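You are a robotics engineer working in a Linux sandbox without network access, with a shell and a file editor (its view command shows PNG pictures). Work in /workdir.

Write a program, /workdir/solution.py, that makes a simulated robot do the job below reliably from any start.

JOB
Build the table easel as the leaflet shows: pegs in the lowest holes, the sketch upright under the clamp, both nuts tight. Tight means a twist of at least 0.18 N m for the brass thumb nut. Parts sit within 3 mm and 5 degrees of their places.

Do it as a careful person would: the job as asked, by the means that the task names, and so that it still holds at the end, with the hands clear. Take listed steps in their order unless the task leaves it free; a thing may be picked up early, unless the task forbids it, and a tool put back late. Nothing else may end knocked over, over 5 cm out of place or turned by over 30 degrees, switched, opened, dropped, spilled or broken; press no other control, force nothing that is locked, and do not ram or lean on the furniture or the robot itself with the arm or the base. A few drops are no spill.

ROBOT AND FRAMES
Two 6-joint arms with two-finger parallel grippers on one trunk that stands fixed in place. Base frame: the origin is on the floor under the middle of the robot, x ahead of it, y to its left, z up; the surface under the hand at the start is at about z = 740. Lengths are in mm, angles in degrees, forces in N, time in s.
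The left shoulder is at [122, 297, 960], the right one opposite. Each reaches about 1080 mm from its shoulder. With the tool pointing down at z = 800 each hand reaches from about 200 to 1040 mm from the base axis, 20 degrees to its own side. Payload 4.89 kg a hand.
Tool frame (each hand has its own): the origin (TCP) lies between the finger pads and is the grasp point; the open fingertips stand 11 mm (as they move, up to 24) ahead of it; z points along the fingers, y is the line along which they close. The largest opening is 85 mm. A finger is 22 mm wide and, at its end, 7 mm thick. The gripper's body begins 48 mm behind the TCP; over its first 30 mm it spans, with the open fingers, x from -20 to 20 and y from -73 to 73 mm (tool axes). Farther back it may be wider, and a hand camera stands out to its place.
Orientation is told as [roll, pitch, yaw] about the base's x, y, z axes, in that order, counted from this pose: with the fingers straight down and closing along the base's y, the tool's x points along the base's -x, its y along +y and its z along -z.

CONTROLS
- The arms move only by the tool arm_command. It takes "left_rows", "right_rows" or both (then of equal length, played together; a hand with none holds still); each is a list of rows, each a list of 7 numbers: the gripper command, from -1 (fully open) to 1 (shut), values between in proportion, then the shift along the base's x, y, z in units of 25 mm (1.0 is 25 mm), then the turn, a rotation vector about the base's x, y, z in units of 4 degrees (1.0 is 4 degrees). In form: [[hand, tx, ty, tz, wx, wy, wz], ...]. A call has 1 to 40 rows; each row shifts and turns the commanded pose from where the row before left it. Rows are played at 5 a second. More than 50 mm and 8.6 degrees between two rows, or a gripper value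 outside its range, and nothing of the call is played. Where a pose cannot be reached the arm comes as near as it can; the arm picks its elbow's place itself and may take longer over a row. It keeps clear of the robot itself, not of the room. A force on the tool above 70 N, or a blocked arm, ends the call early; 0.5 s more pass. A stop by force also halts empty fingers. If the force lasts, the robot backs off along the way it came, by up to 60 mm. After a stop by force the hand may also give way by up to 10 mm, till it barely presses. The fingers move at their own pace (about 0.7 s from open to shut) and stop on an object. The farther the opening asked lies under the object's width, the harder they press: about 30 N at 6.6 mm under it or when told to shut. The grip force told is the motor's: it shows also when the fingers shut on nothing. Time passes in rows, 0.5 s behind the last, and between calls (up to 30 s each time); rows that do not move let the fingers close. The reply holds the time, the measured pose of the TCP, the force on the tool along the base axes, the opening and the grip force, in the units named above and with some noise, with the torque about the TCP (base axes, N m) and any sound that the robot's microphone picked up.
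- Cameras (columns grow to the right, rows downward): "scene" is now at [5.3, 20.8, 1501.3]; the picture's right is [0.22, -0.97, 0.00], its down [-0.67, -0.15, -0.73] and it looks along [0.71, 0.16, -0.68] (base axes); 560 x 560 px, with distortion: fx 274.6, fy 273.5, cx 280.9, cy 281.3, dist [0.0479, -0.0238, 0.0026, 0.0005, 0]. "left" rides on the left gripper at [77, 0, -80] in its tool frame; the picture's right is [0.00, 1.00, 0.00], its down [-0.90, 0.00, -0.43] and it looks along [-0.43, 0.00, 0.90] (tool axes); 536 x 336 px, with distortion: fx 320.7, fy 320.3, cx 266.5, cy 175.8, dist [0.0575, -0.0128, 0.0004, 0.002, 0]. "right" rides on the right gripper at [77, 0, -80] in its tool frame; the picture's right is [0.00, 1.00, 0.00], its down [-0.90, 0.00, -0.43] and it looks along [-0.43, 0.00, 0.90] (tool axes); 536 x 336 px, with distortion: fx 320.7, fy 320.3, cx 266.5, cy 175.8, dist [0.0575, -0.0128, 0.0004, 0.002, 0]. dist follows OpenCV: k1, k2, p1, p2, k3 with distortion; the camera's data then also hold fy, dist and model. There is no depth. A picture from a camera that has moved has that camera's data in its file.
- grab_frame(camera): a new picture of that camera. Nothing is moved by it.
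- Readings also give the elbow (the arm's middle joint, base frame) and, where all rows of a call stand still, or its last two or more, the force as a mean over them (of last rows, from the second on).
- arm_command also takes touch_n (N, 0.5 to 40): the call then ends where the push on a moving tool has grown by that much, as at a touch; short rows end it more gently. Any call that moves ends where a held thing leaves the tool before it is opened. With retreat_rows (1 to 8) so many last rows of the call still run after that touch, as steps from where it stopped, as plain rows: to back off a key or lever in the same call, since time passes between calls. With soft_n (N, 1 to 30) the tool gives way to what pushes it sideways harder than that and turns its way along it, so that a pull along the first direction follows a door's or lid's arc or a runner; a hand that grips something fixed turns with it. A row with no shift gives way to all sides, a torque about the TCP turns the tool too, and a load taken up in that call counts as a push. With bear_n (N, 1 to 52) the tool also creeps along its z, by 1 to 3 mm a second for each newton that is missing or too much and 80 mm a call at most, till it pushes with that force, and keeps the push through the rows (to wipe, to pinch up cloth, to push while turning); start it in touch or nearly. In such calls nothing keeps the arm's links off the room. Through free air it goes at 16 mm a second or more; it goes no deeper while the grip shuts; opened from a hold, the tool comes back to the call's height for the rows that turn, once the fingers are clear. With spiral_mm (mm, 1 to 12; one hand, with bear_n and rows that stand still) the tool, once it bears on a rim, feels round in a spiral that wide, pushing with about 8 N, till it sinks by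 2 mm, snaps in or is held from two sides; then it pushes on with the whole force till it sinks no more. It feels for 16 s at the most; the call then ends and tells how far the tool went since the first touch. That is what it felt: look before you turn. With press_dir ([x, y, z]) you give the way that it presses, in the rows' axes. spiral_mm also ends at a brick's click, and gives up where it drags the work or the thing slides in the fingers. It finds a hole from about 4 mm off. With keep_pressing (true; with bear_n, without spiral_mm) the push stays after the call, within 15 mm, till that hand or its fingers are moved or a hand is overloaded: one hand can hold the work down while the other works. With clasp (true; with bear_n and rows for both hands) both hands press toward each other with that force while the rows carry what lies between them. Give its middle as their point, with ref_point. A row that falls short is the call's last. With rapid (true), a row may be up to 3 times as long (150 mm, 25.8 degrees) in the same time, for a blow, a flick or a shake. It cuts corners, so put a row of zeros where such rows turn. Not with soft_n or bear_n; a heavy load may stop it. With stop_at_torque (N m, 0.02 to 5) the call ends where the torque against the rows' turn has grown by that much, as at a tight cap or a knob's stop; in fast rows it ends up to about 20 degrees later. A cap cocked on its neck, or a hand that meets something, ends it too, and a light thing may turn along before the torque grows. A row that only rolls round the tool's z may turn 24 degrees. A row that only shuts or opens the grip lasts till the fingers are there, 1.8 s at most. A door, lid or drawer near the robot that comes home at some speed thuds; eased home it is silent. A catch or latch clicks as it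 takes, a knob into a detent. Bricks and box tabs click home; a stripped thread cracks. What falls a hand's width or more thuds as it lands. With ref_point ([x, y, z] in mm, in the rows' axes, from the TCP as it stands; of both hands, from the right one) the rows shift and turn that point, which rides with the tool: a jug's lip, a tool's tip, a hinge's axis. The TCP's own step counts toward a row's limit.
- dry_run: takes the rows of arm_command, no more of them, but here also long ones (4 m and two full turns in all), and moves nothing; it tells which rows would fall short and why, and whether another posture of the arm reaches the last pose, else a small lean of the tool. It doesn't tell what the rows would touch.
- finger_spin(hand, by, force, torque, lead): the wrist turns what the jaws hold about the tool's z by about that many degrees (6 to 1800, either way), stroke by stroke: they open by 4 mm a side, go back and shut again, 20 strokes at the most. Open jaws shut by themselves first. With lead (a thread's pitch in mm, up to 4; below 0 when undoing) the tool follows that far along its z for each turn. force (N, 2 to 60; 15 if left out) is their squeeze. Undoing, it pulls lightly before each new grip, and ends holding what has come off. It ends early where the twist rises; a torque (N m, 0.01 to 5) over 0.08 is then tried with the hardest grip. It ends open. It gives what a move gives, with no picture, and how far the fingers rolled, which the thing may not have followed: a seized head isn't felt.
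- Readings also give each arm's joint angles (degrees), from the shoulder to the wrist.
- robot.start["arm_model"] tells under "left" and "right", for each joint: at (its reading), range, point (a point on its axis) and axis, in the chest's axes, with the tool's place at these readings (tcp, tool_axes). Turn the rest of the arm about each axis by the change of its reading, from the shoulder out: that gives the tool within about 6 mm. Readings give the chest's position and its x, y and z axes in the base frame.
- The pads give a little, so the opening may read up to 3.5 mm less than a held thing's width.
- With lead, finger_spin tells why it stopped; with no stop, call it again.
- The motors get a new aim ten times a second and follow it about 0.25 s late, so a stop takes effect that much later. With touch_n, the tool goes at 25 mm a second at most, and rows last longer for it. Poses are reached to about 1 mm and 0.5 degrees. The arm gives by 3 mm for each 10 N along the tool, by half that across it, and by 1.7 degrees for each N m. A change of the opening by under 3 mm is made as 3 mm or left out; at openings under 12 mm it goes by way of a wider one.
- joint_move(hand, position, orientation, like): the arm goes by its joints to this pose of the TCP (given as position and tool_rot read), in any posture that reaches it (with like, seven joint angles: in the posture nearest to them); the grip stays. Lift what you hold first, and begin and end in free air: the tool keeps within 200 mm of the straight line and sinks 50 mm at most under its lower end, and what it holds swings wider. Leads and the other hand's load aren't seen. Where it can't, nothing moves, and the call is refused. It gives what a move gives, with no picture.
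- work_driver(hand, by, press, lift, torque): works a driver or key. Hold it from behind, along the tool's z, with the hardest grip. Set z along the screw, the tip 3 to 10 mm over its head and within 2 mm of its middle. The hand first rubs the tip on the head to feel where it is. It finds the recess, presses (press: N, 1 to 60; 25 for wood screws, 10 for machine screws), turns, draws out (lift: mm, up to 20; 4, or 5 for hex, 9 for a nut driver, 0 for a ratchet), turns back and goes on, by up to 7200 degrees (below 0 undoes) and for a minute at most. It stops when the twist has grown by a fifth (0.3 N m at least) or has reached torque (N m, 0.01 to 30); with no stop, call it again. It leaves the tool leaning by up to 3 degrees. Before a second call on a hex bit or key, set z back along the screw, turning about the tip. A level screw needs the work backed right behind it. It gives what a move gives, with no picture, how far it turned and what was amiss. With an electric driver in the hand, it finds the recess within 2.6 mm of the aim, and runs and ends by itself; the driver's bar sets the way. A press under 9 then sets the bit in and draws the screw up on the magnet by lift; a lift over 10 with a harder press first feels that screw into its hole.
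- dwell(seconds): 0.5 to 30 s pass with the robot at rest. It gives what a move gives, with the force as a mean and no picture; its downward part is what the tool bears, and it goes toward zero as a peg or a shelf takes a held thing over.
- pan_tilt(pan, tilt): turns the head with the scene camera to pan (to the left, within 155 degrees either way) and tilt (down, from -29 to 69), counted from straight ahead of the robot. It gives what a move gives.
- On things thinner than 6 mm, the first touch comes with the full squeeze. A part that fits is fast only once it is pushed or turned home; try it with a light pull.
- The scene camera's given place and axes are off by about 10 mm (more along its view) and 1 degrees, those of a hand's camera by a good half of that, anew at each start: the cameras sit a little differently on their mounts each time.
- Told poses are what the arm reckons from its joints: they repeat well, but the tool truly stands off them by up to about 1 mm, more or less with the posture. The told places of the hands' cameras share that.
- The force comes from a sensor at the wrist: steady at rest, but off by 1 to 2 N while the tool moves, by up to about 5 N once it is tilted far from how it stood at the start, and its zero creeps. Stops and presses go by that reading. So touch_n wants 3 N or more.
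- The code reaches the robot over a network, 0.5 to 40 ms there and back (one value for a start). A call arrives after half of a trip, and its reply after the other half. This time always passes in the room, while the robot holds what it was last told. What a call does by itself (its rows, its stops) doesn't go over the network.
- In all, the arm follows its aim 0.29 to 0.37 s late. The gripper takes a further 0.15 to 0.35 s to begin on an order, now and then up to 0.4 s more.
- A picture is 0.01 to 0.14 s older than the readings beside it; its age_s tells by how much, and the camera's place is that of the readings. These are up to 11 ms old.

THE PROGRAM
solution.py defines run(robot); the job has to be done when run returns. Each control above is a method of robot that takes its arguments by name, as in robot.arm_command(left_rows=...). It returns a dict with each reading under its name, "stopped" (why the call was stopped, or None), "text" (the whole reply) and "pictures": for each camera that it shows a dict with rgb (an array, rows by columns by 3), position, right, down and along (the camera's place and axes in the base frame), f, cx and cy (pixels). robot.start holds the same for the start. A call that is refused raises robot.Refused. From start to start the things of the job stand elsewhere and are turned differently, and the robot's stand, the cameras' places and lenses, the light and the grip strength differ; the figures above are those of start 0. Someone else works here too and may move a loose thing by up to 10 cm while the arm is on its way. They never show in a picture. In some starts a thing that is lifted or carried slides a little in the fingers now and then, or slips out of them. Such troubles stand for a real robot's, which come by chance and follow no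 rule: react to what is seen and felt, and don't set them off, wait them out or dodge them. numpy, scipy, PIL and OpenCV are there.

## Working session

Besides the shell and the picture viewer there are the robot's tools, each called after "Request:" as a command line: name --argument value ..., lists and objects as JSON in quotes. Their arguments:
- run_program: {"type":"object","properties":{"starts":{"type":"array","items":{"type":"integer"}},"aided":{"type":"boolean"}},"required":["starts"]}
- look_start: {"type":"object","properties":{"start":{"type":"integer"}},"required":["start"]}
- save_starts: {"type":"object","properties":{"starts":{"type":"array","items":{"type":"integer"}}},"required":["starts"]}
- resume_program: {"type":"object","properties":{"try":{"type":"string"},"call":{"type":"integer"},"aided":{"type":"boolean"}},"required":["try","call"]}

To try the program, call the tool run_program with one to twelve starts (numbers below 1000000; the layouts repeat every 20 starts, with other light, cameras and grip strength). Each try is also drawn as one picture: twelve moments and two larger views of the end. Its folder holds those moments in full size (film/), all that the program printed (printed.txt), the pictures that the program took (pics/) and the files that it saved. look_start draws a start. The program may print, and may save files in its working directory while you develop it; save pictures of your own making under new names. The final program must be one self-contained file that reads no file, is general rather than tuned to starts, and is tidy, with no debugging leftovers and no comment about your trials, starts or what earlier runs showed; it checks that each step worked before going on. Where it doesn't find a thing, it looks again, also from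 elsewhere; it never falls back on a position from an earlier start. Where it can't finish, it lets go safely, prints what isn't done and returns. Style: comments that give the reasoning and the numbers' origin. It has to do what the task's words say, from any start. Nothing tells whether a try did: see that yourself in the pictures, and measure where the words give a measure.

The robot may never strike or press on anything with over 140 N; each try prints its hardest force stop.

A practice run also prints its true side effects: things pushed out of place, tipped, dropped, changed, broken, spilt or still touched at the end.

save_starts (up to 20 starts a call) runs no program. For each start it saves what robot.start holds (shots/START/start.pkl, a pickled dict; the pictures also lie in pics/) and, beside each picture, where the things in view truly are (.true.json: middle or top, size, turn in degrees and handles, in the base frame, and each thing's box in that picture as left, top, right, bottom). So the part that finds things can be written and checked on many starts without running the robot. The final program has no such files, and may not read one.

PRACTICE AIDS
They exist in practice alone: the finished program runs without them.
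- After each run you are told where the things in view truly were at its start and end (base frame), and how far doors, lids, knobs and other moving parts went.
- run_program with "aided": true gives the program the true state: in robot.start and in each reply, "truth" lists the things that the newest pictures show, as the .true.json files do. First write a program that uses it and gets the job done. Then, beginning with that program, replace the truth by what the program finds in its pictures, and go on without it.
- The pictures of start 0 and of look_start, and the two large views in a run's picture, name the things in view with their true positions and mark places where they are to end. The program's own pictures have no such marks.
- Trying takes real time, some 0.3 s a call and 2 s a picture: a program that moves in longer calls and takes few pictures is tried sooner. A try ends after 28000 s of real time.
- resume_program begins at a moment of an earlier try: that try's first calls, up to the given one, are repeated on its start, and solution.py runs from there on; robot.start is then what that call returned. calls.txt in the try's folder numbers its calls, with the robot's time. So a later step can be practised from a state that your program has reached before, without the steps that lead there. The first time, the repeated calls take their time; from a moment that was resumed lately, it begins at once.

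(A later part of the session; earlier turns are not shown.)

View /workdir/runs/048_start209/film.png

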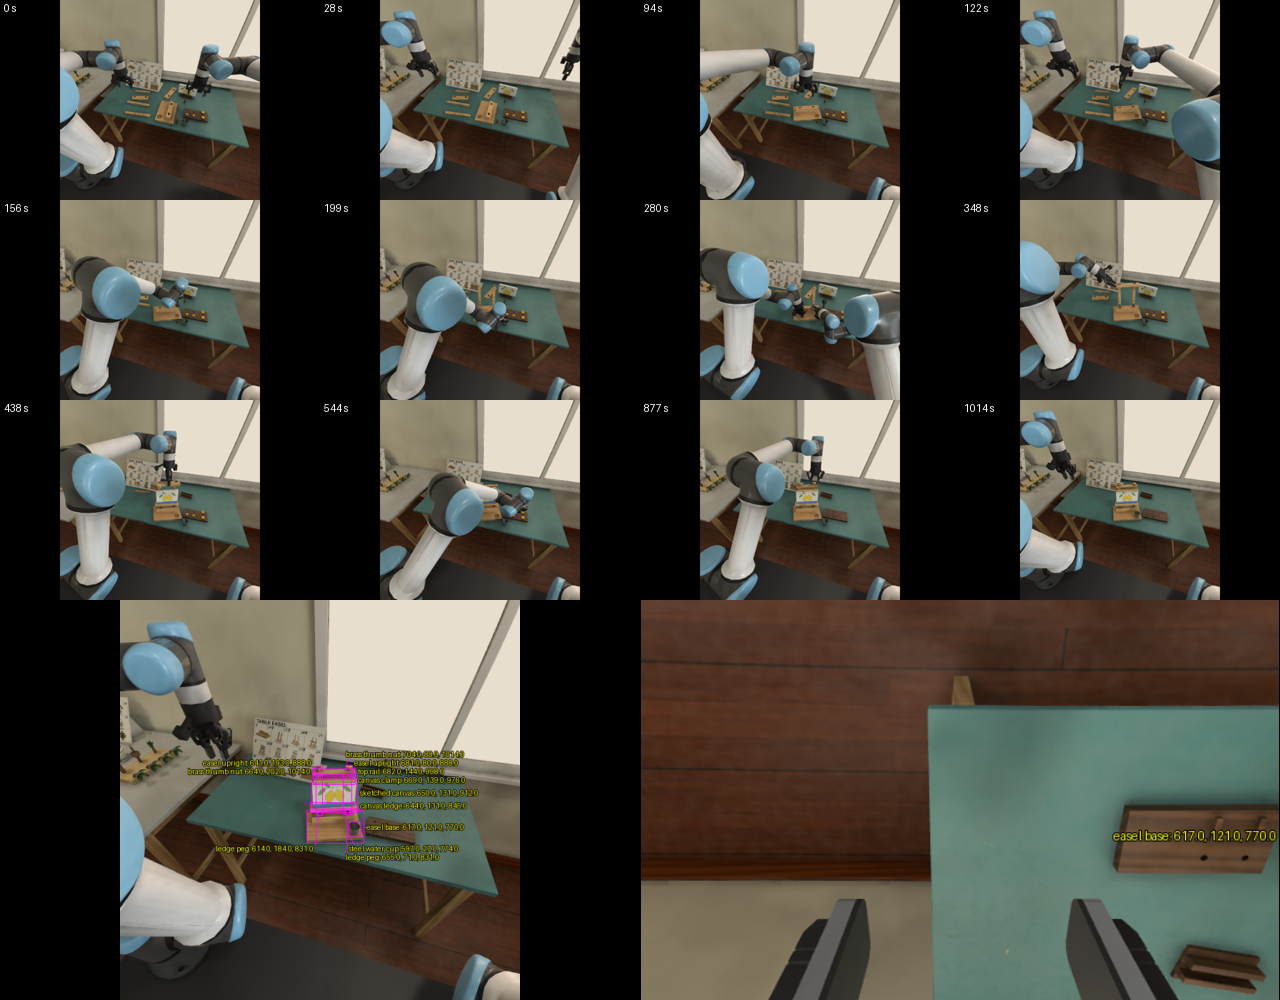

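```bash
cd /workdir/dev && cat > endcheck.py <<'EOF'
# true end poses (typed from the run's reply) in the base's frame
import sys,numpy as np
def rel(s,rows):
    (bx,by,yaw)=rows['base']; a=np.radians(yaw); ex=np.array([np.cos(a),np.sin(a)]); ey=np.array([-np.sin(a),np.cos(a)])
    out=[]
    for k,v in rows.items():
        if k=='base': continue
        d=np.array(v[:2])-[bx,by]; out.append('%s(%.1f,%.1f)'%(k,d@ex,d@ey))
    print(s,' '.join(out))
D={200:((659,113,-103),(688,106),(694,106),(714,101),(727,97),(592,44)),
201:((671,-2,-92),(700,-4),(705,-4),(725,-5),(740,-6),(617,-82)),
202:((616,-50,-90),(645,-50),(650,-49),(671,-50),(686,-51),(565,-132)),
203:((596,1,-90),(626,0),(631,1),(652,1),(666,1),(546,-82)),
204:((665,100,-90),(694,100),(700,100),(720,100),(734,99),(615,17)),
205:((586,129,-81),(615,134),(621,135),(641,138),(655,141),(550,40)),
206:((617,1,-90),(646,1),(652,-1),(672,1),(686,1),(568,-82)),
207:((605,-50,-90),(634,-50),(639,-49),(659,-50),(673,-50),(556,-132)),
208:((635,-51,-90),(664,-51),(669,-50),(689,-51),(703,-52),(586,-134)),
209:((617,121,-70.4),(644,131),(650,131),(669,139),(682,144),(597,27)),
210:((596,81,-90),(625,80),(631,82),(651,81),(665,81),(546,-1)),
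211:((564,111,-90),(594,111),(599,111),(620,111),(634,111),(514,29))}
for s,v in D.items(): rel(s,dict(zip(('base','ledge','canvas','clamp','rail','cup'),v)))
EOF
python3 endcheck.py; python3 - <<'EOF'
import sys,glob,cv2,numpy as np
sys.path.insert(0,'/workdir/dev')
from mont import mont
ims=[]
for s in range(200,212):
    f=sorted(glob.glob(f'/workdir/runs/048_start{s}/film/*.png'))[-1]
    im=cv2.imread(f); 
    if s==200: print(im.shape)
    h,w=im.shape[:2]; c=cv2.resize(im[int(.3*h):int(.7*h),int(.3*w):int(.75*w)],None,fx=1.6,fy=1.6,interpolation=cv2.INTER_CUBIC); cv2.putText(c,str(s),(4,16),0,.6,(0,255,255),1); ims.append(c)
mont(ims,'/workdir/m0.png',4,1,flip=False)
EOF
ls /workdir/runs/048_start206/pics | tail -12
```

```text
200 ledge(0.3,29.8) canvas(-1.1,35.7) clamp(-0.7,56.3) rail(0.3,69.9) cup(82.3,-49.8)
201 ledge(1.0,29.1) canvas(0.8,34.0) clamp(1.1,54.1) rail(1.6,69.1) cup(81.8,-51.2)
202 ledge(0.0,29.0) canvas(-1.0,34.0) clamp(0.0,55.0) rail(1.0,70.0) cup(82.0,-51.0)
203 ledge(1.0,30.0) canvas(0.0,35.0) clamp(0.0,56.0) rail(0.0,70.0) cup(83.0,-50.0)
204 ledge(0.0,29.0) canvas(0.0,35.0) clamp(0.0,55.0) rail(1.0,69.0) cup(83.0,-50.0)
205 ledge(-0.4,29.4) canvas(-0.5,35.5) clamp(-0.3,55.7) rail(-1.1,70.0) cup(82.3,-49.5)
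206 ledge(0.0,29.0) canvas(2.0,35.0) clamp(0.0,55.0) rail(0.0,69.0) cup(83.0,-49.0)
207 ledge(0.0,29.0) canvas(-1.0,34.0) clamp(0.0,54.0) rail(0.0,68.0) cup(82.0,-49.0)
208 ledge(0.0,29.0) canvas(-1.0,34.0) clamp(0.0,54.0) rail(1.0,68.0) cup(83.0,-49.0)
209 ledge(-0.4,28.8) canvas(1.6,34.4) clamp(0.5,55.0) rail(0.1,68.9) cup(81.8,-50.4)
210 ledge(1.0,29.0) canvas(-1.0,35.0) clamp(0.0,55.0) rail(0.0,69.0) cup(82.0,-50.0)
211 ledge(0.0,30.0) canvas(0.0,35.0) clamp(0.0,56.0) rail(0.0,70.0) cup(82.0,-50.0)
(400, 640, 3)
482_right.json
482_right.png
484_right.json
484_right.png
514_right.json
514_right.png
517_left.json
517_left.png
523_left.json
523_left.png
537_left.json
537_left.png
```

View /workdir/m0.png

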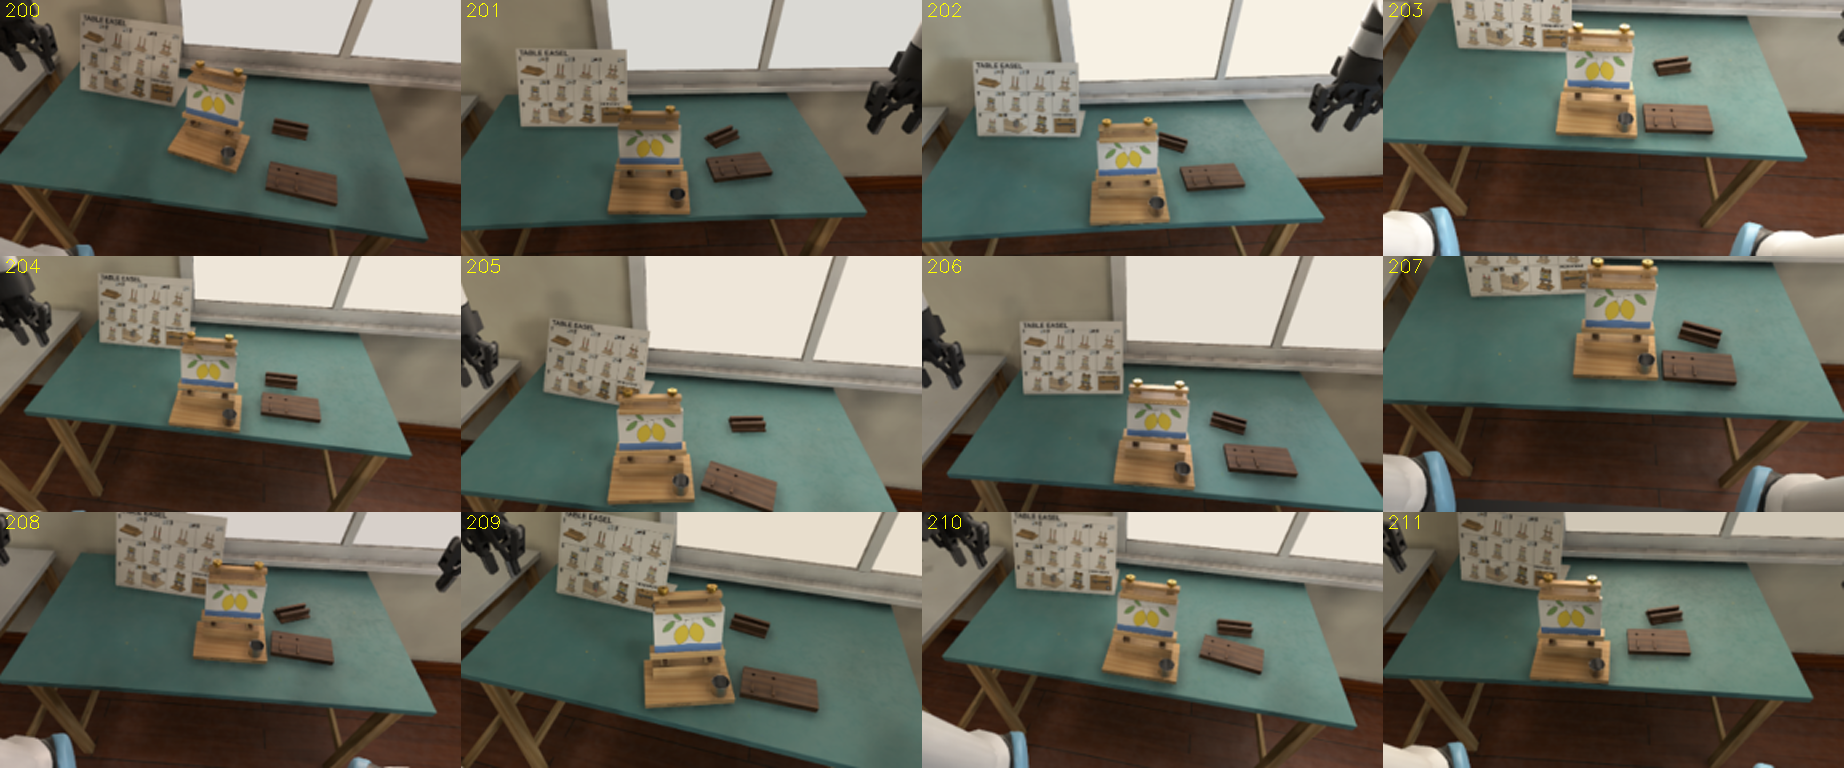

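```bash
cd /workdir/runs && for s in 200 201 202 203 204 205 206 207 208 209 210 211; do python3 - $s <<'EOF'
import sys
s=sys.argv[1]
c=[l.split() for l in open(f'/workdir/runs/048_start{s}/calls.txt')]
t=[float(x[1]) for x in c]
print(s,'spins',[(c[i][0],round(t[i]-t[i-1])) for i in range(1,len(c)) if c[i][3]=='finger_spin'],'long',[(c[i][0],c[i][3][:5],round(t[i]-t[i-1])) for i in range(1,len(c)) if c[i][3]!='finger_spin' and t[i]-t[i-1]>22])
EOF
done; cat /workdir/dev/z_force.py | head -50; ls /workdir/dev/z_*
```

```text
200 spins [('369', 66), ('370', 65), ('371', 37), ('398', 66), ('399', 65), ('400', 36)] long []
201 spins [('463', 68), ('464', 66), ('465', 27), ('494', 68), ('495', 66), ('496', 26)] long [('28', 'arm_c', 30)]
202 spins [('399', 63), ('400', 62), ('401', 37), ('431', 63), ('432', 64), ('433', 37)] long [('28', 'arm_c', 24)]
203 spins [('375', 65), ('376', 63), ('377', 36), ('405', 62), ('406', 63), ('407', 36)] long [('28', 'arm_c', 22)]
204 spins [('457', 66), ('458', 64), ('459', 26), ('499', 66), ('500', 62), ('501', 23)] long [('28', 'arm_c', 33)]
205 spins [('422', 65), ('423', 65), ('424', 88), ('451', 66), ('452', 64), ('453', 63), ('454', 83), ('455', 61), ('456', 78)] long [('28', 'arm_c', 26)]
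206 spins [('424', 62), ('425', 64), ('426', 46), ('463', 62), ('464', 62), ('465', 37)] long [('28', 'arm_c', 33), ('67', 'arm_c', 26)]
207 spins [('385', 66), ('386', 63), ('387', 37), ('416', 62), ('417', 62), ('418', 37)] long [('28', 'arm_c', 29)]
208 spins [('394', 66), ('395', 63), ('396', 25), ('423', 62), ('424', 63), ('425', 37)] long [('28', 'arm_c', 25)]
209 spins [('383', 65), ('384', 64), ('385', 37), ('415', 62), ('416', 64), ('417', 37)] long [('28', 'arm_c', 33)]
210 spins [('417', 68), ('418', 64), ('419', 25), ('450', 66), ('451', 63), ('452', 34)] long [('28', 'arm_c', 30)]
211 spins [('442', 64), ('443', 63), ('444', 46), ('475', 70), ('476', 64), ('477', 26)] long [('28', 'arm_c', 33), ('77', 'arm_c', 34)]
# practice only: let chosen parts fall out of the fingers once, to exercise the recovery
FORCE={'todo':None,'rows':None}
_take,_play,_run=Hands.take,Arm.play,run
def take(self,thing,hold):
    FORCE['rows']=None; _take(self,thing,hold)
    if thing.kind in FORCE['todo']: FORCE['todo'].remove(thing.kind); FORCE['rows']=int(FORCE['rng'].integers(0,7))
def play(self,poses,**o):
    k=FORCE['rows']
    if k is None or not self.load: return _play(self,poses,**o)
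    FORCE['rows']=None; k=min(k,len(poses)-1); p=poses[:k+3]; rows=self.rows(p+p[-1:]*2)
    for r in rows[k:]: r[0]=1-min(self.hold.grip.width+20,85)/42.5
    self.read(self.robot.arm_command(**{self.side+'_rows':rows})); self.aim=self.pose; self.lost=True; self.opening=min(self.hold.grip.width+20,85)
    log('FORCED',self.load.kind,k,self.pose[:3,3]); raise Trouble('forced drop of the '+self.load.kind)
Hands.take,Arm.play=take,play
def run(robot):
    rng=FORCE['rng']=np.random.default_rng(int(np.asarray(robot.start['pictures']['scene']['rgb'],int).sum())%100000)
    FORCE['todo']=[str(k) for group in GROUPS for k in rng.choice(group,1)]; print('forcing',FORCE['todo'])
    _run(robot)
GROUPS=[['upright','ledge','clamp','rail'],['peg'],['washer'],['nut'],['cup']]
/workdir/dev/z_absent.py
/workdir/dev/z_body.py
/workdir/dev/z_catch.py
/workdir/dev/z_cup.py
/workdir/dev/z_drop.py
/workdir/dev/z_force.py
/workdir/dev/z_skim.py
/workdir/dev/z_torque.py
/workdir/dev/z_turn.py
```

```bash
cd /workdir/dev && cp /workdir/solution.py /workdir/dev/final_048.py && cat z_torque.py && sed -n 419,426p ../runs/048_start205/calls.txt && sed -n 448,460p ../runs/048_start205/calls.txt; ls ../runs/048_start205/pics | tail -30 | tr '\n' ' '
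```

```text
_screw=Job.screw
def screw(self,arm,goal):
    ok=_screw(self,arm,goal)
    arm.jaws(0); arm.line(arm.aim,rest=3); t0=arm.torque@arm.pose[:3,2]; p0=arm.pose
    for i in range(10):
        arm.play([arm.aim@rz(.6)]*4); t=arm.torque@arm.pose[:3,2]-t0
        log('TORQUE',untwist(inv(p0)@arm.pose)[5],t)
        if abs(t)>.5: break
    arm.line(p0,rest=2)
    for i in range(10):
        arm.play([arm.aim@rz(-.6)]*4); t=arm.torque@arm.pose[:3,2]-t0
        log('TORQUE back',untwist(inv(p0)@arm.pose)[5],t)
    return ok
Job.screw=screw
419 707.6 s arm_command
420 708.5 s arm_command
421 709.4 s arm_command
422 774.7 s finger_spin
423 839.6 s finger_spin
424 928.0 s finger_spin
425 929.3 s arm_command
426 930.6 s arm_command
448 960.8 s arm_command
449 961.7 s arm_command
450 962.5 s arm_command
451 1028.6 s finger_spin
452 1092.5 s finger_spin
453 1155.8 s finger_spin
454 1238.5 s finger_spin
455 1299.5 s finger_spin
456 1377.2 s finger_spin
457 1378.5 s arm_command
458 1379.8 s arm_command
459 1379.8 s grab_frame
460 1383.8 s arm_command
426_right.json 426_right.png 439_right.json 439_right.png 442_left.json 442_left.png 448_left.json 448_left.png 450_left.json 450_left.png 452_left.json 452_left.png 476_left.json 476_left.png 478_left.json 478_left.png 483_left.json 483_left.png 485_left.json 485_left.png 487_left.json 487_left.png 513_left.json 513_left.png 516_right.json 516_right.png 521_right.json 521_right.png 535_right.json 535_right.png 
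```

```bash
cd /workdir && cat > solution.py <<'EOF'
import numpy as np
def run(robot):
    s=robot.start
    side='left' if s['left_width']<40 else 'right'
    print(side,s[side+'_position'],s[side+'_tool_rot'],s[side+'_width'],s[side+'_joint angles'])
    for i in range(6):
        r=robot.finger_spin(hand=side,by=1800,force=20,torque=0.28,lead=1.0)
        print(i,r['time_s'],r['fingers rolled'],r['stopped'],r[side+'_position'],r[side+'_tool_rot'],r[side+'_width'],r[side+'_contact_force'],r[side+'_ft_torque'],r[side+'_joint angles'][-1])
        print('   ',[(k,v) for k,v in r.items() if not k.startswith(('left','right','chest','head')) and k not in('text','pictures','truth','stopped','time_s')])
        if 'rose to the torque asked' in str(r['stopped']): break
EOF
```

```text
(no output)
```

Request:
resume_program --try "048_start205" --call 450 --aided true

```text
start 205: the program ran to its end; ended at 1377 s after 6 calls; force stops 0; side effects: none; picture: runs/049_start205/film.png
truly, at the start (base frame, mm): easel base middle [932.0, 49.0, 770.0], turned -175.0 degrees; canvas ledge middle [689.0, 314.0, 749.0], turned -86.0 degrees; sketched canvas middle [866.0, -171.0, 811.0], turned -80.0 degrees; canvas clamp middle [839.0, 271.0, 749.0], turned -84.0 degrees; top rail middle [858.0, 476.0, 746.0], turned -99.0 degrees; steel water cup middle [735.0, 87.0, 765.0], turned 91.0 degrees; easel upright middle [583.0, 435.0, 748.0], turned -1.0 degrees; ledge peg middle [561.0, -305.0, 764.0], turned 68.0 degrees; brass washer middle [588.0, -53.0, 769.0], turned -105.0 degrees; easel upright middle [627.0, 383.0, 748.0], turned 1.0 degrees; ledge peg middle [698.0, -190.0, 764.0], turned -15.0 degrees; brass washer middle [574.0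, -106.0, 769.0], turned -105.0 degrees; brass thumb nut middle [551.0, -177.0, 767.0], turned -105.0 degrees; brass thumb nut middle [605.0, -192.0, 767.0], turned -105.0 degrees; small parts block middle [593.0, -126.0, 754.0], turned -105.0 degrees; easel leaflet middle [1020.0, 425.0, 873.0], turned -97.0 degrees
truly, at the end (base frame, mm): easel base middle [586.0, 129.0, 770.0], turned -81.0 degrees; canvas ledge middle [615.0, 134.0, 845.0], turned -81.0 degrees; sketched canvas middle [621.0, 135.0, 912.0], turned -81.0 degrees; canvas clamp middle [641.0, 138.0, 976.0], turned -81.0 degrees; top rail middle [655.0, 141.0, 998.0], turned 99.0 degrees; steel water cup middle [735.0, 87.0, 765.0], turned 91.0 degrees; easel upright middle [622.0, 196.0, 888.0], turned -81.0 degrees; easel upright middle [642.0, 78.0, 888.0], turned -81.0 degrees; brass thumb nut middle [647.0, 200.0, 1014.0], turned -87.0 degrees; brass thumb nut middle [666.0, 82.0, 1014.0], turned -94.0 degrees; small parts block middle [593.0, -126.0, 754.0], turned -105.0 degrees; canvas holder middle [866.0, -171.0, 755.0], turned -80.0 degrees
left [670.6, 81.9, 1037.3] [-10.8, -0.3, -81.1] 26.9 [16.2, 33.0, 0.0, 60.6, 83.9, 85.2, -65.3]
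0 1028.6 990.0 None [671.1, 82.2, 1033.5] [0.3, -11.3, -171.1] 41.0 [0.5, 0.4, -0.6] [-0.06, 0.05, 0.02] -155.4
    [('fingers rolled', 990.0), ('strokes', 7)]
1 1092.5 900.0 None [670.0, 82.8, 1031.7] [0.2, -11.4, -171.1] 41.0 [0.2, 0.4, -0.7] [-0.04, 0.03, 0.01] -155.5
    [('fingers rolled', 900.0), ('strokes', 6)]
2 1155.8 534.0 None [670.2, 82.9, 1030.0] [-10.6, -5.3, -105.2] 40.6 [0.1, 0.0, -0.3] [0.0, 0.0, 0.0] -90.2
    [('fingers rolled', 534.0), ('strokes', 6)]
3 1238.5 601.0 None [670.4, 83.2, 1028.7] [6.5, 9.6, 44.2] 39.4 [0.6, 0.4, -0.4] [-0.06, 0.07, 0.01] 59.2
    [('fingers rolled', 601.0), ('strokes', 8)]
4 1299.5 692.0 None [669.8, 82.6, 1027.9] [-9.7, 6.2, -49.2] 39.4 [0.7, 0.0, -0.2] [0.0, 0.08, 0.0] -32.9
    [('fingers rolled', 692.0), ('strokes', 6)]
5 1377.2 626.0 the twist at the wrist rose to the torque asked for [669.7, 82.8, 1028.1] [5.0, 9.9, 38.4] 39.4 [0.1, 0.3, -0.4] [-0.05, -0.01, 0.0] 53.6
    [('fingers rolled', 626.0), ('strokes', 9)]
```

```bash
cd /workdir && wc -l solution.py dev/final_048.py && cmp dev/final_048.py runs/048_start205/solution.py && echo "backup = the program that ran 200-211" && cp solution.py dev/probe_spin.py && cp dev/final_048.py solution.py && wc -l solution.py; ls runs | tail -3; grep -h "spin" runs/04[24]_*/log.txt | awk '{print}' | cut -c1-110 | head -12
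```

```text
    10 solution.py
  2293 dev/final_048.py
  2303 total
backup = the program that ran 200-211
2293 solution.py
048_start210
048_start211
049_start205
 632.3     spin 1800 960.00 40.70 [-0.26  0.45  0.42] [-0.11  0.    0.  ]
 694.6     spin 1800 1860.00 40.00 [-0.62  0.45  0.18] [-0.09 -0.04  0.  ]
 731.4     spin 1800 2168.00 40.30 [ 0.18  0.4  -0.08] [-0.05  0.02  0.  ]
 821.2     spin 1800 940.00 40.70 [ 0.33  0.66 -0.21] [-0.08  0.02  0.  ]
 883.9     spin 1800 1840.00 40.70 [ 0.08 -0.09  0.27] [0.   0.06 0.  ]
 920.1     spin 1800 2147.00 40.00 [ 0.15  0.41 -0.12] [-0.09  0.03  0.02]
 747.9     spin 1800 1040.00 40.80 [-0.4  -0.36 -0.79] [ 0.08 -0.07 -0.03]
 813.2     spin 1800 1940.00 40.40 [-0.14  0.06 -0.92] [-0.02 -0.04 -0.01]
 849.6     spin 1800 2165.00 40.00 [-0.37 -0.11 -0.38] [ 0.05 -0.08 -0.02]
 954.2     spin 1800 980.00 40.80 [-0.06 -0.2  -1.16] [0.02 0.06 0.01]
1019.2     spin 1800 1880.00 40.80 [-0.42 -0.57 -0.89] [ 0.03 -0.01 -0.01]
1056.3     spin 1800 2157.00 40.00 [-0.03 -1.47 -0.78] [ 0.2   0.04 -0.05]
```

```bash
cd /workdir && cat > dev/probe_twist.py <<'EOF'
import numpy as np
from scipy.spatial.transform import Rotation as R
def run(robot):
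    s=robot.start
    side='left' if s['left_width']<50 else 'right'
    print(s['text'][-700:])
    z=R.from_euler('xyz',s[side+'_tool_rot'],degrees=True).apply([0,0,-1])
    def go(a,n=3):
        return robot.arm_command(**{side+'_rows':[[1,0,0,0,*map(float,z*a/4/n)]]*n+[[1,0,0,0,0,0,0]]*2})
    go(0,6); r=go(0); t0=np.array(r[side+'_ft_torque'])@z; q0=r[side+'_joint angles'][-1]
    print('width',r[side+'_width'],'grip',r[side+'_gripper_force'])
    def show(r): return '(%.1f %.2f)'%(r[side+'_joint angles'][-1]-q0,np.array(r[side+'_ft_torque'])@z-t0)
    print('undo',*[show(go(-0.6)) for _ in range(14)])
    print('tighten',*[show(go(1.5)) for _ in range(24)])
EOF
cp dev/probe_twist.py solution.py
```

```text
(no output)
```

Request:
resume_program --try "048_start205" --call 456 --aided true

```text
start 205: the program ran to its end; ended at 1446 s after 40 calls; force stops 0; side effects: ez rail is still touched; ez nut1 is still touched; picture: runs/050_start205/film.png
truly, at the start (base frame, mm): easel base middle [932.0, 49.0, 770.0], turned -175.0 degrees; canvas ledge middle [689.0, 314.0, 749.0], turned -86.0 degrees; sketched canvas middle [866.0, -171.0, 811.0], turned -80.0 degrees; canvas clamp middle [839.0, 271.0, 749.0], turned -84.0 degrees; top rail middle [858.0, 476.0, 746.0], turned -99.0 degrees; steel water cup middle [735.0, 87.0, 765.0], turned 91.0 degrees; easel upright middle [583.0, 435.0, 748.0], turned -1.0 degrees; ledge peg middle [561.0, -305.0, 764.0], turned 68.0 degrees; brass washer middle [588.0, -53.0, 769.0], turned -105.0 degrees; easel upright middle [627.0, 383.0, 748.0], turned 1.0 degrees; ledge peg middle [698.0, -190.0, 764.0], turned -15.0 degrees; brass washer middle [574.0, -106.0, 769.0], turned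 -105.0 degrees; brass thumb nut middle [551.0, -177.0, 767.0], turned -105.0 degrees; brass thumb nut middle [605.0, -192.0, 767.0], turned -105.0 degrees; small parts block middle [593.0, -126.0, 754.0], turned -105.0 degrees; easel leaflet middle [1020.0, 425.0, 873.0], turned -97.0 degrees
truly, at the end (base frame, mm): easel base middle [586.0, 129.0, 770.0], turned -81.0 degrees; canvas ledge middle [615.0, 134.0, 845.0], turned -81.0 degrees; sketched canvas middle [620.0, 135.0, 912.0], turned -81.0 degrees; canvas clamp middle [640.0, 138.0, 976.0], turned -81.0 degrees; top rail middle [654.0, 141.0, 998.0], turned 99.0 degrees; steel water cup middle [735.0, 87.0, 765.0], turned 91.0 degrees; easel upright middle [622.0, 196.0, 888.0], turned -81.0 degrees; easel upright middle [642.0, 78.0, 888.0], turned -81.0 degrees; brass thumb nut middle [646.0, 200.0, 1014.0], turned -87.0 degrees; brass thumb nut middle [666.0, 82.0, 1014.0], turned -91.0 degrees; small parts block middle [593.0, -126.0, 754.0], turned -105.0 degrees; canvas holder middle [866.0, -171.0, 755.0], turned -80.0 degrees
5, -0.01, 0.0]
left_width: 39.4
left_gripper_force: 0.1
left_joint angles: [16.1, 33.0, 0.0, 62.0, 85.1, 84.9, 53.6]
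left_elbow: [280.0, 349.1, 1317.1]
right_position: [469.5, -460.4, 1158.9]
right_tool_rot: [0.0, 0.1, 0.1]
right_contact_force: [0.1, -0.2, 0.0]
right_mean force: [0.11, -0.21, 0.04]
right_ft_torque: [0.04, 0.02, 0.0]
right_width: 32.8
right_gripper_force: 0.2
right_joint angles: [-24.6, -13.8, 0.0, 99.7, 85.8, 90.0, -24.7]
right_elbow: [-28.9, -371.0, 1372.8]
chest position: [-0.1, 0.1, 960.1]
chest axes: [[1.0, 0.0, 0.0], [0.0, 1.0, 0.0], [0.0, 0.0, 1.0]]
head pan, tilt: [7.5, 36.5]
fingers rolled: 626.0
strokes: 9
stopped: the twist at the wrist rose to the torque asked for
width 26.5 grip 20.8
undo (0.4 0.07) (1.2 0.09) (1.7 0.10) (2.3 0.11) (2.8 0.13) (3.5 0.14) (4.1 0.16) (4.6 0.17) (5.6 0.19) (5.8 0.16) (6.7 0.15) (7.0 0.21) (7.8 0.10) (8.7 0.09)
tighten (7.5 -0.13) (6.4 -0.19) (4.6 -0.22) (3.3 -0.24) (1.7 -0.22) (0.0 -0.19) (-1.5 -0.18) (-2.6 -0.18) (-4.3 -0.18) (-5.9 -0.14) (-7.3 -0.13) (-8.8 -0.12) (-10.3 -0.13) (-11.7 -0.11) (-13.3 -0.10) (-15.0 -0.05) (-16.2 -0.07) (-18.0 -0.04) (-19.6 -0.01) (-20.8 -0.07) (-22.4 -0.07) (-23.6 -0.17) (-24.9 -0.21) (-26.7 -0.26)
```

Request:
resume_program --try "048_start205" --call 453 --aided true

```text
start 205: the program ran to its end; ended at 1224 s after 40 calls; force stops 0; side effects: ez nut1 is still touched; picture: runs/051_start205/film.png
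truly, at the start (base frame, mm): easel base middle [932.0, 49.0, 770.0], turned -175.0 degrees; canvas ledge middle [689.0, 314.0, 749.0], turned -86.0 degrees; sketched canvas middle [866.0, -171.0, 811.0], turned -80.0 degrees; canvas clamp middle [839.0, 271.0, 749.0], turned -84.0 degrees; top rail middle [858.0, 476.0, 746.0], turned -99.0 degrees; steel water cup middle [735.0, 87.0, 765.0], turned 91.0 degrees; easel upright middle [583.0, 435.0, 748.0], turned -1.0 degrees; ledge peg middle [561.0, -305.0, 764.0], turned 68.0 degrees; brass washer middle [588.0, -53.0, 769.0], turned -105.0 degrees; easel upright middle [627.0, 383.0, 748.0], turned 1.0 degrees; ledge peg middle [698.0, -190.0, 764.0], turned -15.0 degrees; brass washer middle [574.0, -106.0, 769.0], turned -105.0 degrees; brass thumb nut middle [551.0, -177.0, 767.0], turned -105.0 degrees; brass thumb nut middle [605.0, -192.0, 767.0], turned -105.0 degrees; small parts block middle [593.0, -126.0, 754.0], turned -105.0 degrees; easel leaflet middle [1020.0, 425.0, 873.0], turned -97.0 degrees
truly, at the end (base frame, mm): easel base middle [586.0, 129.0, 770.0], turned -81.0 degrees; canvas ledge middle [615.0, 134.0, 846.0], turned -81.0 degrees; sketched canvas middle [621.0, 135.0, 912.0], turned -81.0 degrees; canvas clamp middle [641.0, 138.0, 976.0], turned -81.0 degrees; top rail middle [655.0, 141.0, 998.0], turned 99.0 degrees; steel water cup middle [735.0, 87.0, 765.0], turned 91.0 degrees; easel upright middle [622.0, 196.0, 888.0], turned -81.0 degrees; easel upright middle [642.0, 78.0, 888.0], turned -81.0 degrees; brass thumb nut middle [647.0, 200.0, 1014.0], turned -87.0 degrees; brass thumb nut middle [666.0, 82.0, 1014.0], turned -89.0 degrees; small parts block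 middle [593.0, -126.0, 754.0], turned -105.0 degrees; canvas holder middle [866.0, -171.0, 755.0], turned -80.0 degrees
 -0.3]
left_mean force: [0.1, 0.0, -0.34]
left_ft_torque: [0.0, 0.0, 0.0]
left_width: 40.6
left_gripper_force: 0.1
left_joint angles: [16.0, 33.4, 0.0, 60.9, 83.7, 84.7, -90.2]
left_elbow: [283.0, 349.1, 1315.1]
right_position: [469.5, -460.4, 1158.9]
right_tool_rot: [0.0, 0.1, 0.1]
right_contact_force: [-0.1, -0.2, 0.1]
right_mean force: [0.21, 0.01, 0.02]
right_ft_torque: [0.04, 0.01, 0.01]
right_width: 32.8
right_gripper_force: 0.2
right_joint angles: [-24.6, -13.8, 0.0, 99.7, 85.8, 90.0, -24.7]
right_elbow: [-28.9, -371.0, 1372.8]
chest position: [-0.1, 0.1, 960.1]
chest axes: [[1.0, 0.0, 0.0], [0.0, 1.0, 0.0], [0.0, 0.0, 1.0]]
head pan, tilt: [7.5, 36.5]
fingers rolled: 534.0
strokes: 6
width 26.1 grip 20.8
undo (0.3 0.10) (1.1 0.12) (1.4 0.15) (2.5 0.17) (2.8 0.16) (3.4 0.21) (4.0 0.19) (4.6 0.18) (5.2 0.20) (5.8 0.17) (6.5 0.17) (7.3 0.22) (7.6 0.18) (8.4 0.20)
tighten (7.6 -0.08) (6.1 -0.12) (4.7 -0.14) (3.3 -0.18) (1.5 -0.14) (0.2 -0.24) (-1.7 -0.19) (-2.6 -0.19) (-4.2 -0.15) (-5.9 -0.18) (-7.5 -0.16) (-9.0 -0.15) (-10.5 -0.14) (-12.0 -0.13) (-13.6 -0.10) (-15.0 -0.12) (-16.7 -0.09) (-18.1 -0.07) (-19.5 -0.07) (-21.1 -0.05) (-22.6 -0.03) (-23.9 -0.04) (-25.6 -0.09) (-27.0 -0.14)
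```

```bash
cd /workdir && cp dev/final_048.py solution.py && wc -l solution.py
```

```text
2293 solution.py
```

```bash
cd /workdir && cmp solution.py dev/final_048.py && echo "solution.py is the real program"; python3 - <<'EOF'
import glob,re,numpy as np
rows=[]
for f in sorted(glob.glob('/workdir/runs/0[34]*_start*/log.txt')):
    L=open(f).read().splitlines(); kind=None; sq=None; spins=[]
    for l in L:
        w=l.split()
        if len(w)>2 and w[1]=='take': kind=w[2]
        if len(w)>2 and w[1]=='shut' and kind=='nut':
            m=re.search(r'\] (\S+) (\S+) \[',l); sq=float(m.group(2)); spins.append([sq,[]])
        if len(w)>3 and w[1]=='spin' and spins: spins[-1][1].append(int(float(w[3])))
    rows+=[(s,f.split('/')[-2],t) for s,t in spins if t]
rows.sort()
print(len(rows),'nuts; grip percentiles',np.percentile([r[0] for r in rows],[0,5,25,50,75,100]))
for r in rows[:14]: print(r)
print('long:',[r for r in rows if r[2][-1]>2300])
print('totals',np.percentile([r[2][-1] for r in rows],[0,5,50,95,100]))
EOF
cat > dev/probe_hold.py <<'EOF'
import numpy as np
from scipy.spatial.transform import Rotation as R
def run(robot):
    s=robot.start
    side='left' if s['left_width']<50 and s['left_position'][2]<1100 else 'right'
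    z=R.from_euler('xyz',s[side+'_tool_rot'],degrees=True).apply([0,0,-1]); p=np.array(s[side+'_position'])
    def go(a,n=2,**o):
        return robot.arm_command(**{side+'_rows':[[1,0,0,0,*map(float,z*a/4/n)]]*n+[[1,0,0,0,0,0,0]]},**o)
    def nut():
        t=[t for t in robot.grab_frame(camera=side)['truth'] if 'nut' in t['name']]
        return min(t,key=lambda t:np.linalg.norm(np.array(t['centre'])-p))['yaw'] if t else None
    print('nut before',nut())
    go(0,6); r=go(0); t0=np.mean([np.array(go(0)[side+'_ft_torque'])@z for _ in range(4)]); q0=r[side+'_joint angles'][-1]
    print('width',r[side+'_width'],'grip',r[side+'_gripper_force'],'zero',t0,'nut',nut())
    out=[]
    for i in range(30):
        r=go(1.5); t=np.array(r[side+'_ft_torque'])@z-t0
        out.append('(%.1f %.2f w%.1f%s)'%(r[side+'_joint angles'][-1]-q0,t,r[side+'_width'],' nut %s'%nut() if i%3==2 else ''))
        if abs(t)>0.45: break
    print('tighten',*out,'nut after',nut())
EOF
cp dev/probe_hold.py solution.py
```

```text
solution.py is the real program
144 nuts; grip percentiles [19.7  22.83 27.8  31.4  37.95 45.  ]
(19.7, '035_start75', [1, -1, -1])
(20.6, '039_start96', [3, 0, -1])
(20.7, '042_start122', [950, 1850, 2155])
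(20.9, '039_start96', [4, 2, 1])
(20.9, '042_start122', [1180, 2080, 2362])
(22.4, '043_start130', [940, 1840, 1923])
(22.8, '035_start77', [2, 0, -1])
(22.8, '035_start77', [2, 0, 0])
(23.0, '043_start130', [1150, 2050, 2201])
(24.6, '039_start86', [4, 1, 2])
(24.8, '039_start86', [3, 0, 0])
(24.8, '047_start167', [1120, 2020, 2176])
(24.9, '034_start67', [4, 2, 1])
(25.1, '047_start167', [1040, 1940, 2189])
long: [(20.9, '042_start122', [1180, 2080, 2362])]
totals [-2.00000e+00 -1.00000e+00  2.13250e+03  2.18585e+03  2.36200e+03]
```

Request:
resume_program --try "048_start205" --call 453 --aided true

```text
start 205: the program ran to its end; ended at 1204 s after 49 calls; force stops 0; side effects: ez nut1 is still touched; picture: runs/052_start205/film.png
truly, at the start (base frame, mm): easel base middle [932.0, 49.0, 770.0], turned -175.0 degrees; canvas ledge middle [689.0, 314.0, 749.0], turned -86.0 degrees; sketched canvas middle [866.0, -171.0, 811.0], turned -80.0 degrees; canvas clamp middle [839.0, 271.0, 749.0], turned -84.0 degrees; top rail middle [858.0, 476.0, 746.0], turned -99.0 degrees; steel water cup middle [735.0, 87.0, 765.0], turned 91.0 degrees; easel upright middle [583.0, 435.0, 748.0], turned -1.0 degrees; ledge peg middle [561.0, -305.0, 764.0], turned 68.0 degrees; brass washer middle [588.0, -53.0, 769.0], turned -105.0 degrees; easel upright middle [627.0, 383.0, 748.0], turned 1.0 degrees; ledge peg middle [698.0, -190.0, 764.0], turned -15.0 degrees; brass washer middle [574.0, -106.0, 769.0], turned -105.0 degrees; brass thumb nut middle [551.0, -177.0, 767.0], turned -105.0 degrees; brass thumb nut middle [605.0, -192.0, 767.0], turned -105.0 degrees; small parts block middle [593.0, -126.0, 754.0], turned -105.0 degrees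; easel leaflet middle [1020.0, 425.0, 873.0], turned -97.0 degrees
truly, at the end (base frame, mm): easel base middle [586.0, 129.0, 770.0], turned -81.0 degrees; canvas ledge middle [615.0, 134.0, 846.0], turned -81.0 degrees; sketched canvas middle [620.0, 135.0, 912.0], turned -81.0 degrees; canvas clamp middle [640.0, 138.0, 976.0], turned -81.0 degrees; top rail middle [654.0, 141.0, 998.0], turned 99.0 degrees; steel water cup middle [735.0, 87.0, 765.0], turned 91.0 degrees; easel upright middle [622.0, 196.0, 888.0], turned -81.0 degrees; easel upright middle [642.0, 78.0, 888.0], turned -81.0 degrees; brass washer middle [665.0, 81.0, 1005.0], turned -132.0 degrees; brass thumb nut middle [646.0, 200.0, 1014.0], turned -87.0 degrees; brass thumb nut middle [666.0, 82.0, 1014.0], turned -91.0 degrees; small parts block middle [593.0, -126.0, 754.0], turned -105.0 degrees; canvas holder middle [866.0, -171.0, 755.0], turned -80.0 degrees
nut before -89.0
width 26.1 grip 20.9 zero -0.011227555675535354 nut -89.0
tighten (-0.9 -0.24 w26.1) (-2.2 -0.22 w26.5) (-3.9 -0.22 w26.5 nut -90.0) (-5.5 -0.19 w26.5) (-6.8 -0.17 w26.5) (-8.5 -0.16 w26.9 nut -90.0) (-10.1 -0.16 w26.9) (-11.5 -0.15 w26.9) (-13.1 -0.15 w26.9 nut -91.0) (-14.7 -0.12 w26.9) (-16.1 -0.11 w26.9) (-17.6 -0.08 w26.9 nut -91.0) (-19.3 -0.08 w26.9) (-20.3 -0.06 w26.9) (-22.0 -0.05 w26.9 nut -91.0) (-23.7 -0.05 w26.5) (-25.2 -0.03 w26.5) (-26.6 -0.05 w26.5 nut -91.0) (-28.1 -0.10 w26.1) (-29.4 -0.12 w26.1) (-31.0 -0.16 w26.1 nut -91.0) (-32.1 -0.20 w26.1) (-33.7 -0.25 w26.5) (-35.1 -0.26 w26.5 nut -92.0) (-36.7 -0.18 w26.5) (-38.3 -0.17 w26.9) (-39.9 -0.15 w26.9 nut -91.0) (-41.4 -0.17 w26.9) (-43.0 -0.12 w26.9) (-44.5 -0.13 w26.9 nut -91.0) nut after -91.0
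```

Request:
resume_program --try "048_start205" --call 456 --aided true

```text
start 205: the program ran to its end; ended at 1425 s after 49 calls; force stops 0; side effects: ez nut1 is still touched; picture: runs/053_start205/film.png
truly, at the start (base frame, mm): easel base middle [932.0, 49.0, 770.0], turned -175.0 degrees; canvas ledge middle [689.0, 314.0, 749.0], turned -86.0 degrees; sketched canvas middle [866.0, -171.0, 811.0], turned -80.0 degrees; canvas clamp middle [839.0, 271.0, 749.0], turned -84.0 degrees; top rail middle [858.0, 476.0, 746.0], turned -99.0 degrees; steel water cup middle [735.0, 87.0, 765.0], turned 91.0 degrees; easel upright middle [583.0, 435.0, 748.0], turned -1.0 degrees; ledge peg middle [561.0, -305.0, 764.0], turned 68.0 degrees; brass washer middle [588.0, -53.0, 769.0], turned -105.0 degrees; easel upright middle [627.0, 383.0, 748.0], turned 1.0 degrees; ledge peg middle [698.0, -190.0, 764.0], turned -15.0 degrees; brass washer middle [574.0, -106.0, 769.0], turned -105.0 degrees; brass thumb nut middle [551.0, -177.0, 767.0], turned -105.0 degrees; brass thumb nut middle [605.0, -192.0, 767.0], turned -105.0 degrees; small parts block middle [593.0, -126.0, 754.0], turned -105.0 degrees; easel leaflet middle [1020.0, 425.0, 873.0], turned -97.0 degrees
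truly, at the end (base frame, mm): easel base middle [586.0, 129.0, 770.0], turned -81.0 degrees; canvas ledge middle [615.0, 134.0, 845.0], turned -81.0 degrees; sketched canvas middle [621.0, 135.0, 912.0], turned -81.0 degrees; canvas clamp middle [641.0, 138.0, 976.0], turned -81.0 degrees; top rail middle [655.0, 141.0, 998.0], turned 99.0 degrees; easel upright middle [622.0, 196.0, 888.0], turned -81.0 degrees; ledge peg middle [615.0, 73.0, 831.0], turned -133.0 degrees; easel upright middle [642.0, 78.0, 888.0], turned -81.0 degrees; ledge peg middle [595.0, 191.0, 831.0], turned 140.0 degrees; brass washer middle [665.0, 81.0, 1005.0], turned -132.0 degrees; brass thumb nut middle [647.0, 200.0, 1014.0], turned -87.0 degrees; brass thumb nut middle [666.0, 82.0, 1014.0], turned -95.0 degrees; small parts block middle [593.0, -126.0, 754.0], turned -105.0 degrees; canvas holder middle [866.0, -171.0, 755.0], turned -80.0 degrees
nut before -94.0
width 26.5 grip 20.9 zero -0.0178366273417412 nut -94.0
tighten (-0.9 -0.27 w26.5) (-2.3 -0.19 w26.5) (-3.9 -0.16 w26.5 nut -94.0) (-5.7 -0.16 w26.9) (-6.8 -0.15 w26.9) (-8.3 -0.16 w26.9 nut -94.0) (-9.9 -0.13 w26.9) (-11.5 -0.13 w26.9) (-13.0 -0.10 w26.9 nut -95.0) (-14.7 -0.07 w26.9) (-16.4 -0.09 w26.9) (-17.6 -0.08 w26.9 nut -95.0) (-19.2 -0.06 w26.9) (-20.5 -0.05 w26.5) (-22.4 -0.01 w26.5 nut -95.0) (-23.9 0.03 w26.5) (-25.4 -0.09 w26.1) (-26.9 -0.10 w26.1 nut -95.0) (-28.0 -0.16 w26.1) (-29.5 -0.23 w26.1) (-30.9 -0.25 w26.5 nut -95.0) (-32.5 -0.24 w26.5) (-34.1 -0.18 w26.5) (-35.6 -0.15 w26.5 nut -95.0) (-37.1 -0.14 w26.9) (-38.7 -0.17 w26.9) (-40.1 -0.16 w26.9 nut -95.0) (-41.5 -0.13 w26.9) (-43.3 -0.07 w26.9) (-44.6 -0.11 w26.9 nut -95.0) nut after -95.0
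```

```bash
cd /workdir && cp dev/final_048.py solution.py && wc -l solution.py
```

```text
2293 solution.py
```

```bash
cd /workdir/dev && cat > e49.py <<'EOF'
from ed import sub
f='p9_job.py'
sub(f,'''        for _ in range(6):
            if spin(1800, 0.28):
''','''        for _ in range(6):
            # A grip of 20 N slips over the nut's ribs at about 0.24 N m. So once the fingers
            # have turned farther than the nut can, 0.23 N m has to do.
            if spin(1800, 0.23 if nut.turned > RUN_DOWN + 400 else 0.28):
''')
EOF
python3 e49.py && python3 build.py final && cp ../solution.py final_054.py && diff final_048.py final_054.py
```

```text
2295 lines
2230c2230,2232
<             if spin(1800, 0.28):
---
>             # A grip of 20 N slips over the nut's ribs at about 0.24 N m. So once the fingers
>             # have turned farther than the nut can, 0.23 N m has to do.
>             if spin(1800, 0.23 if nut.turned > RUN_DOWN + 400 else 0.28):
```

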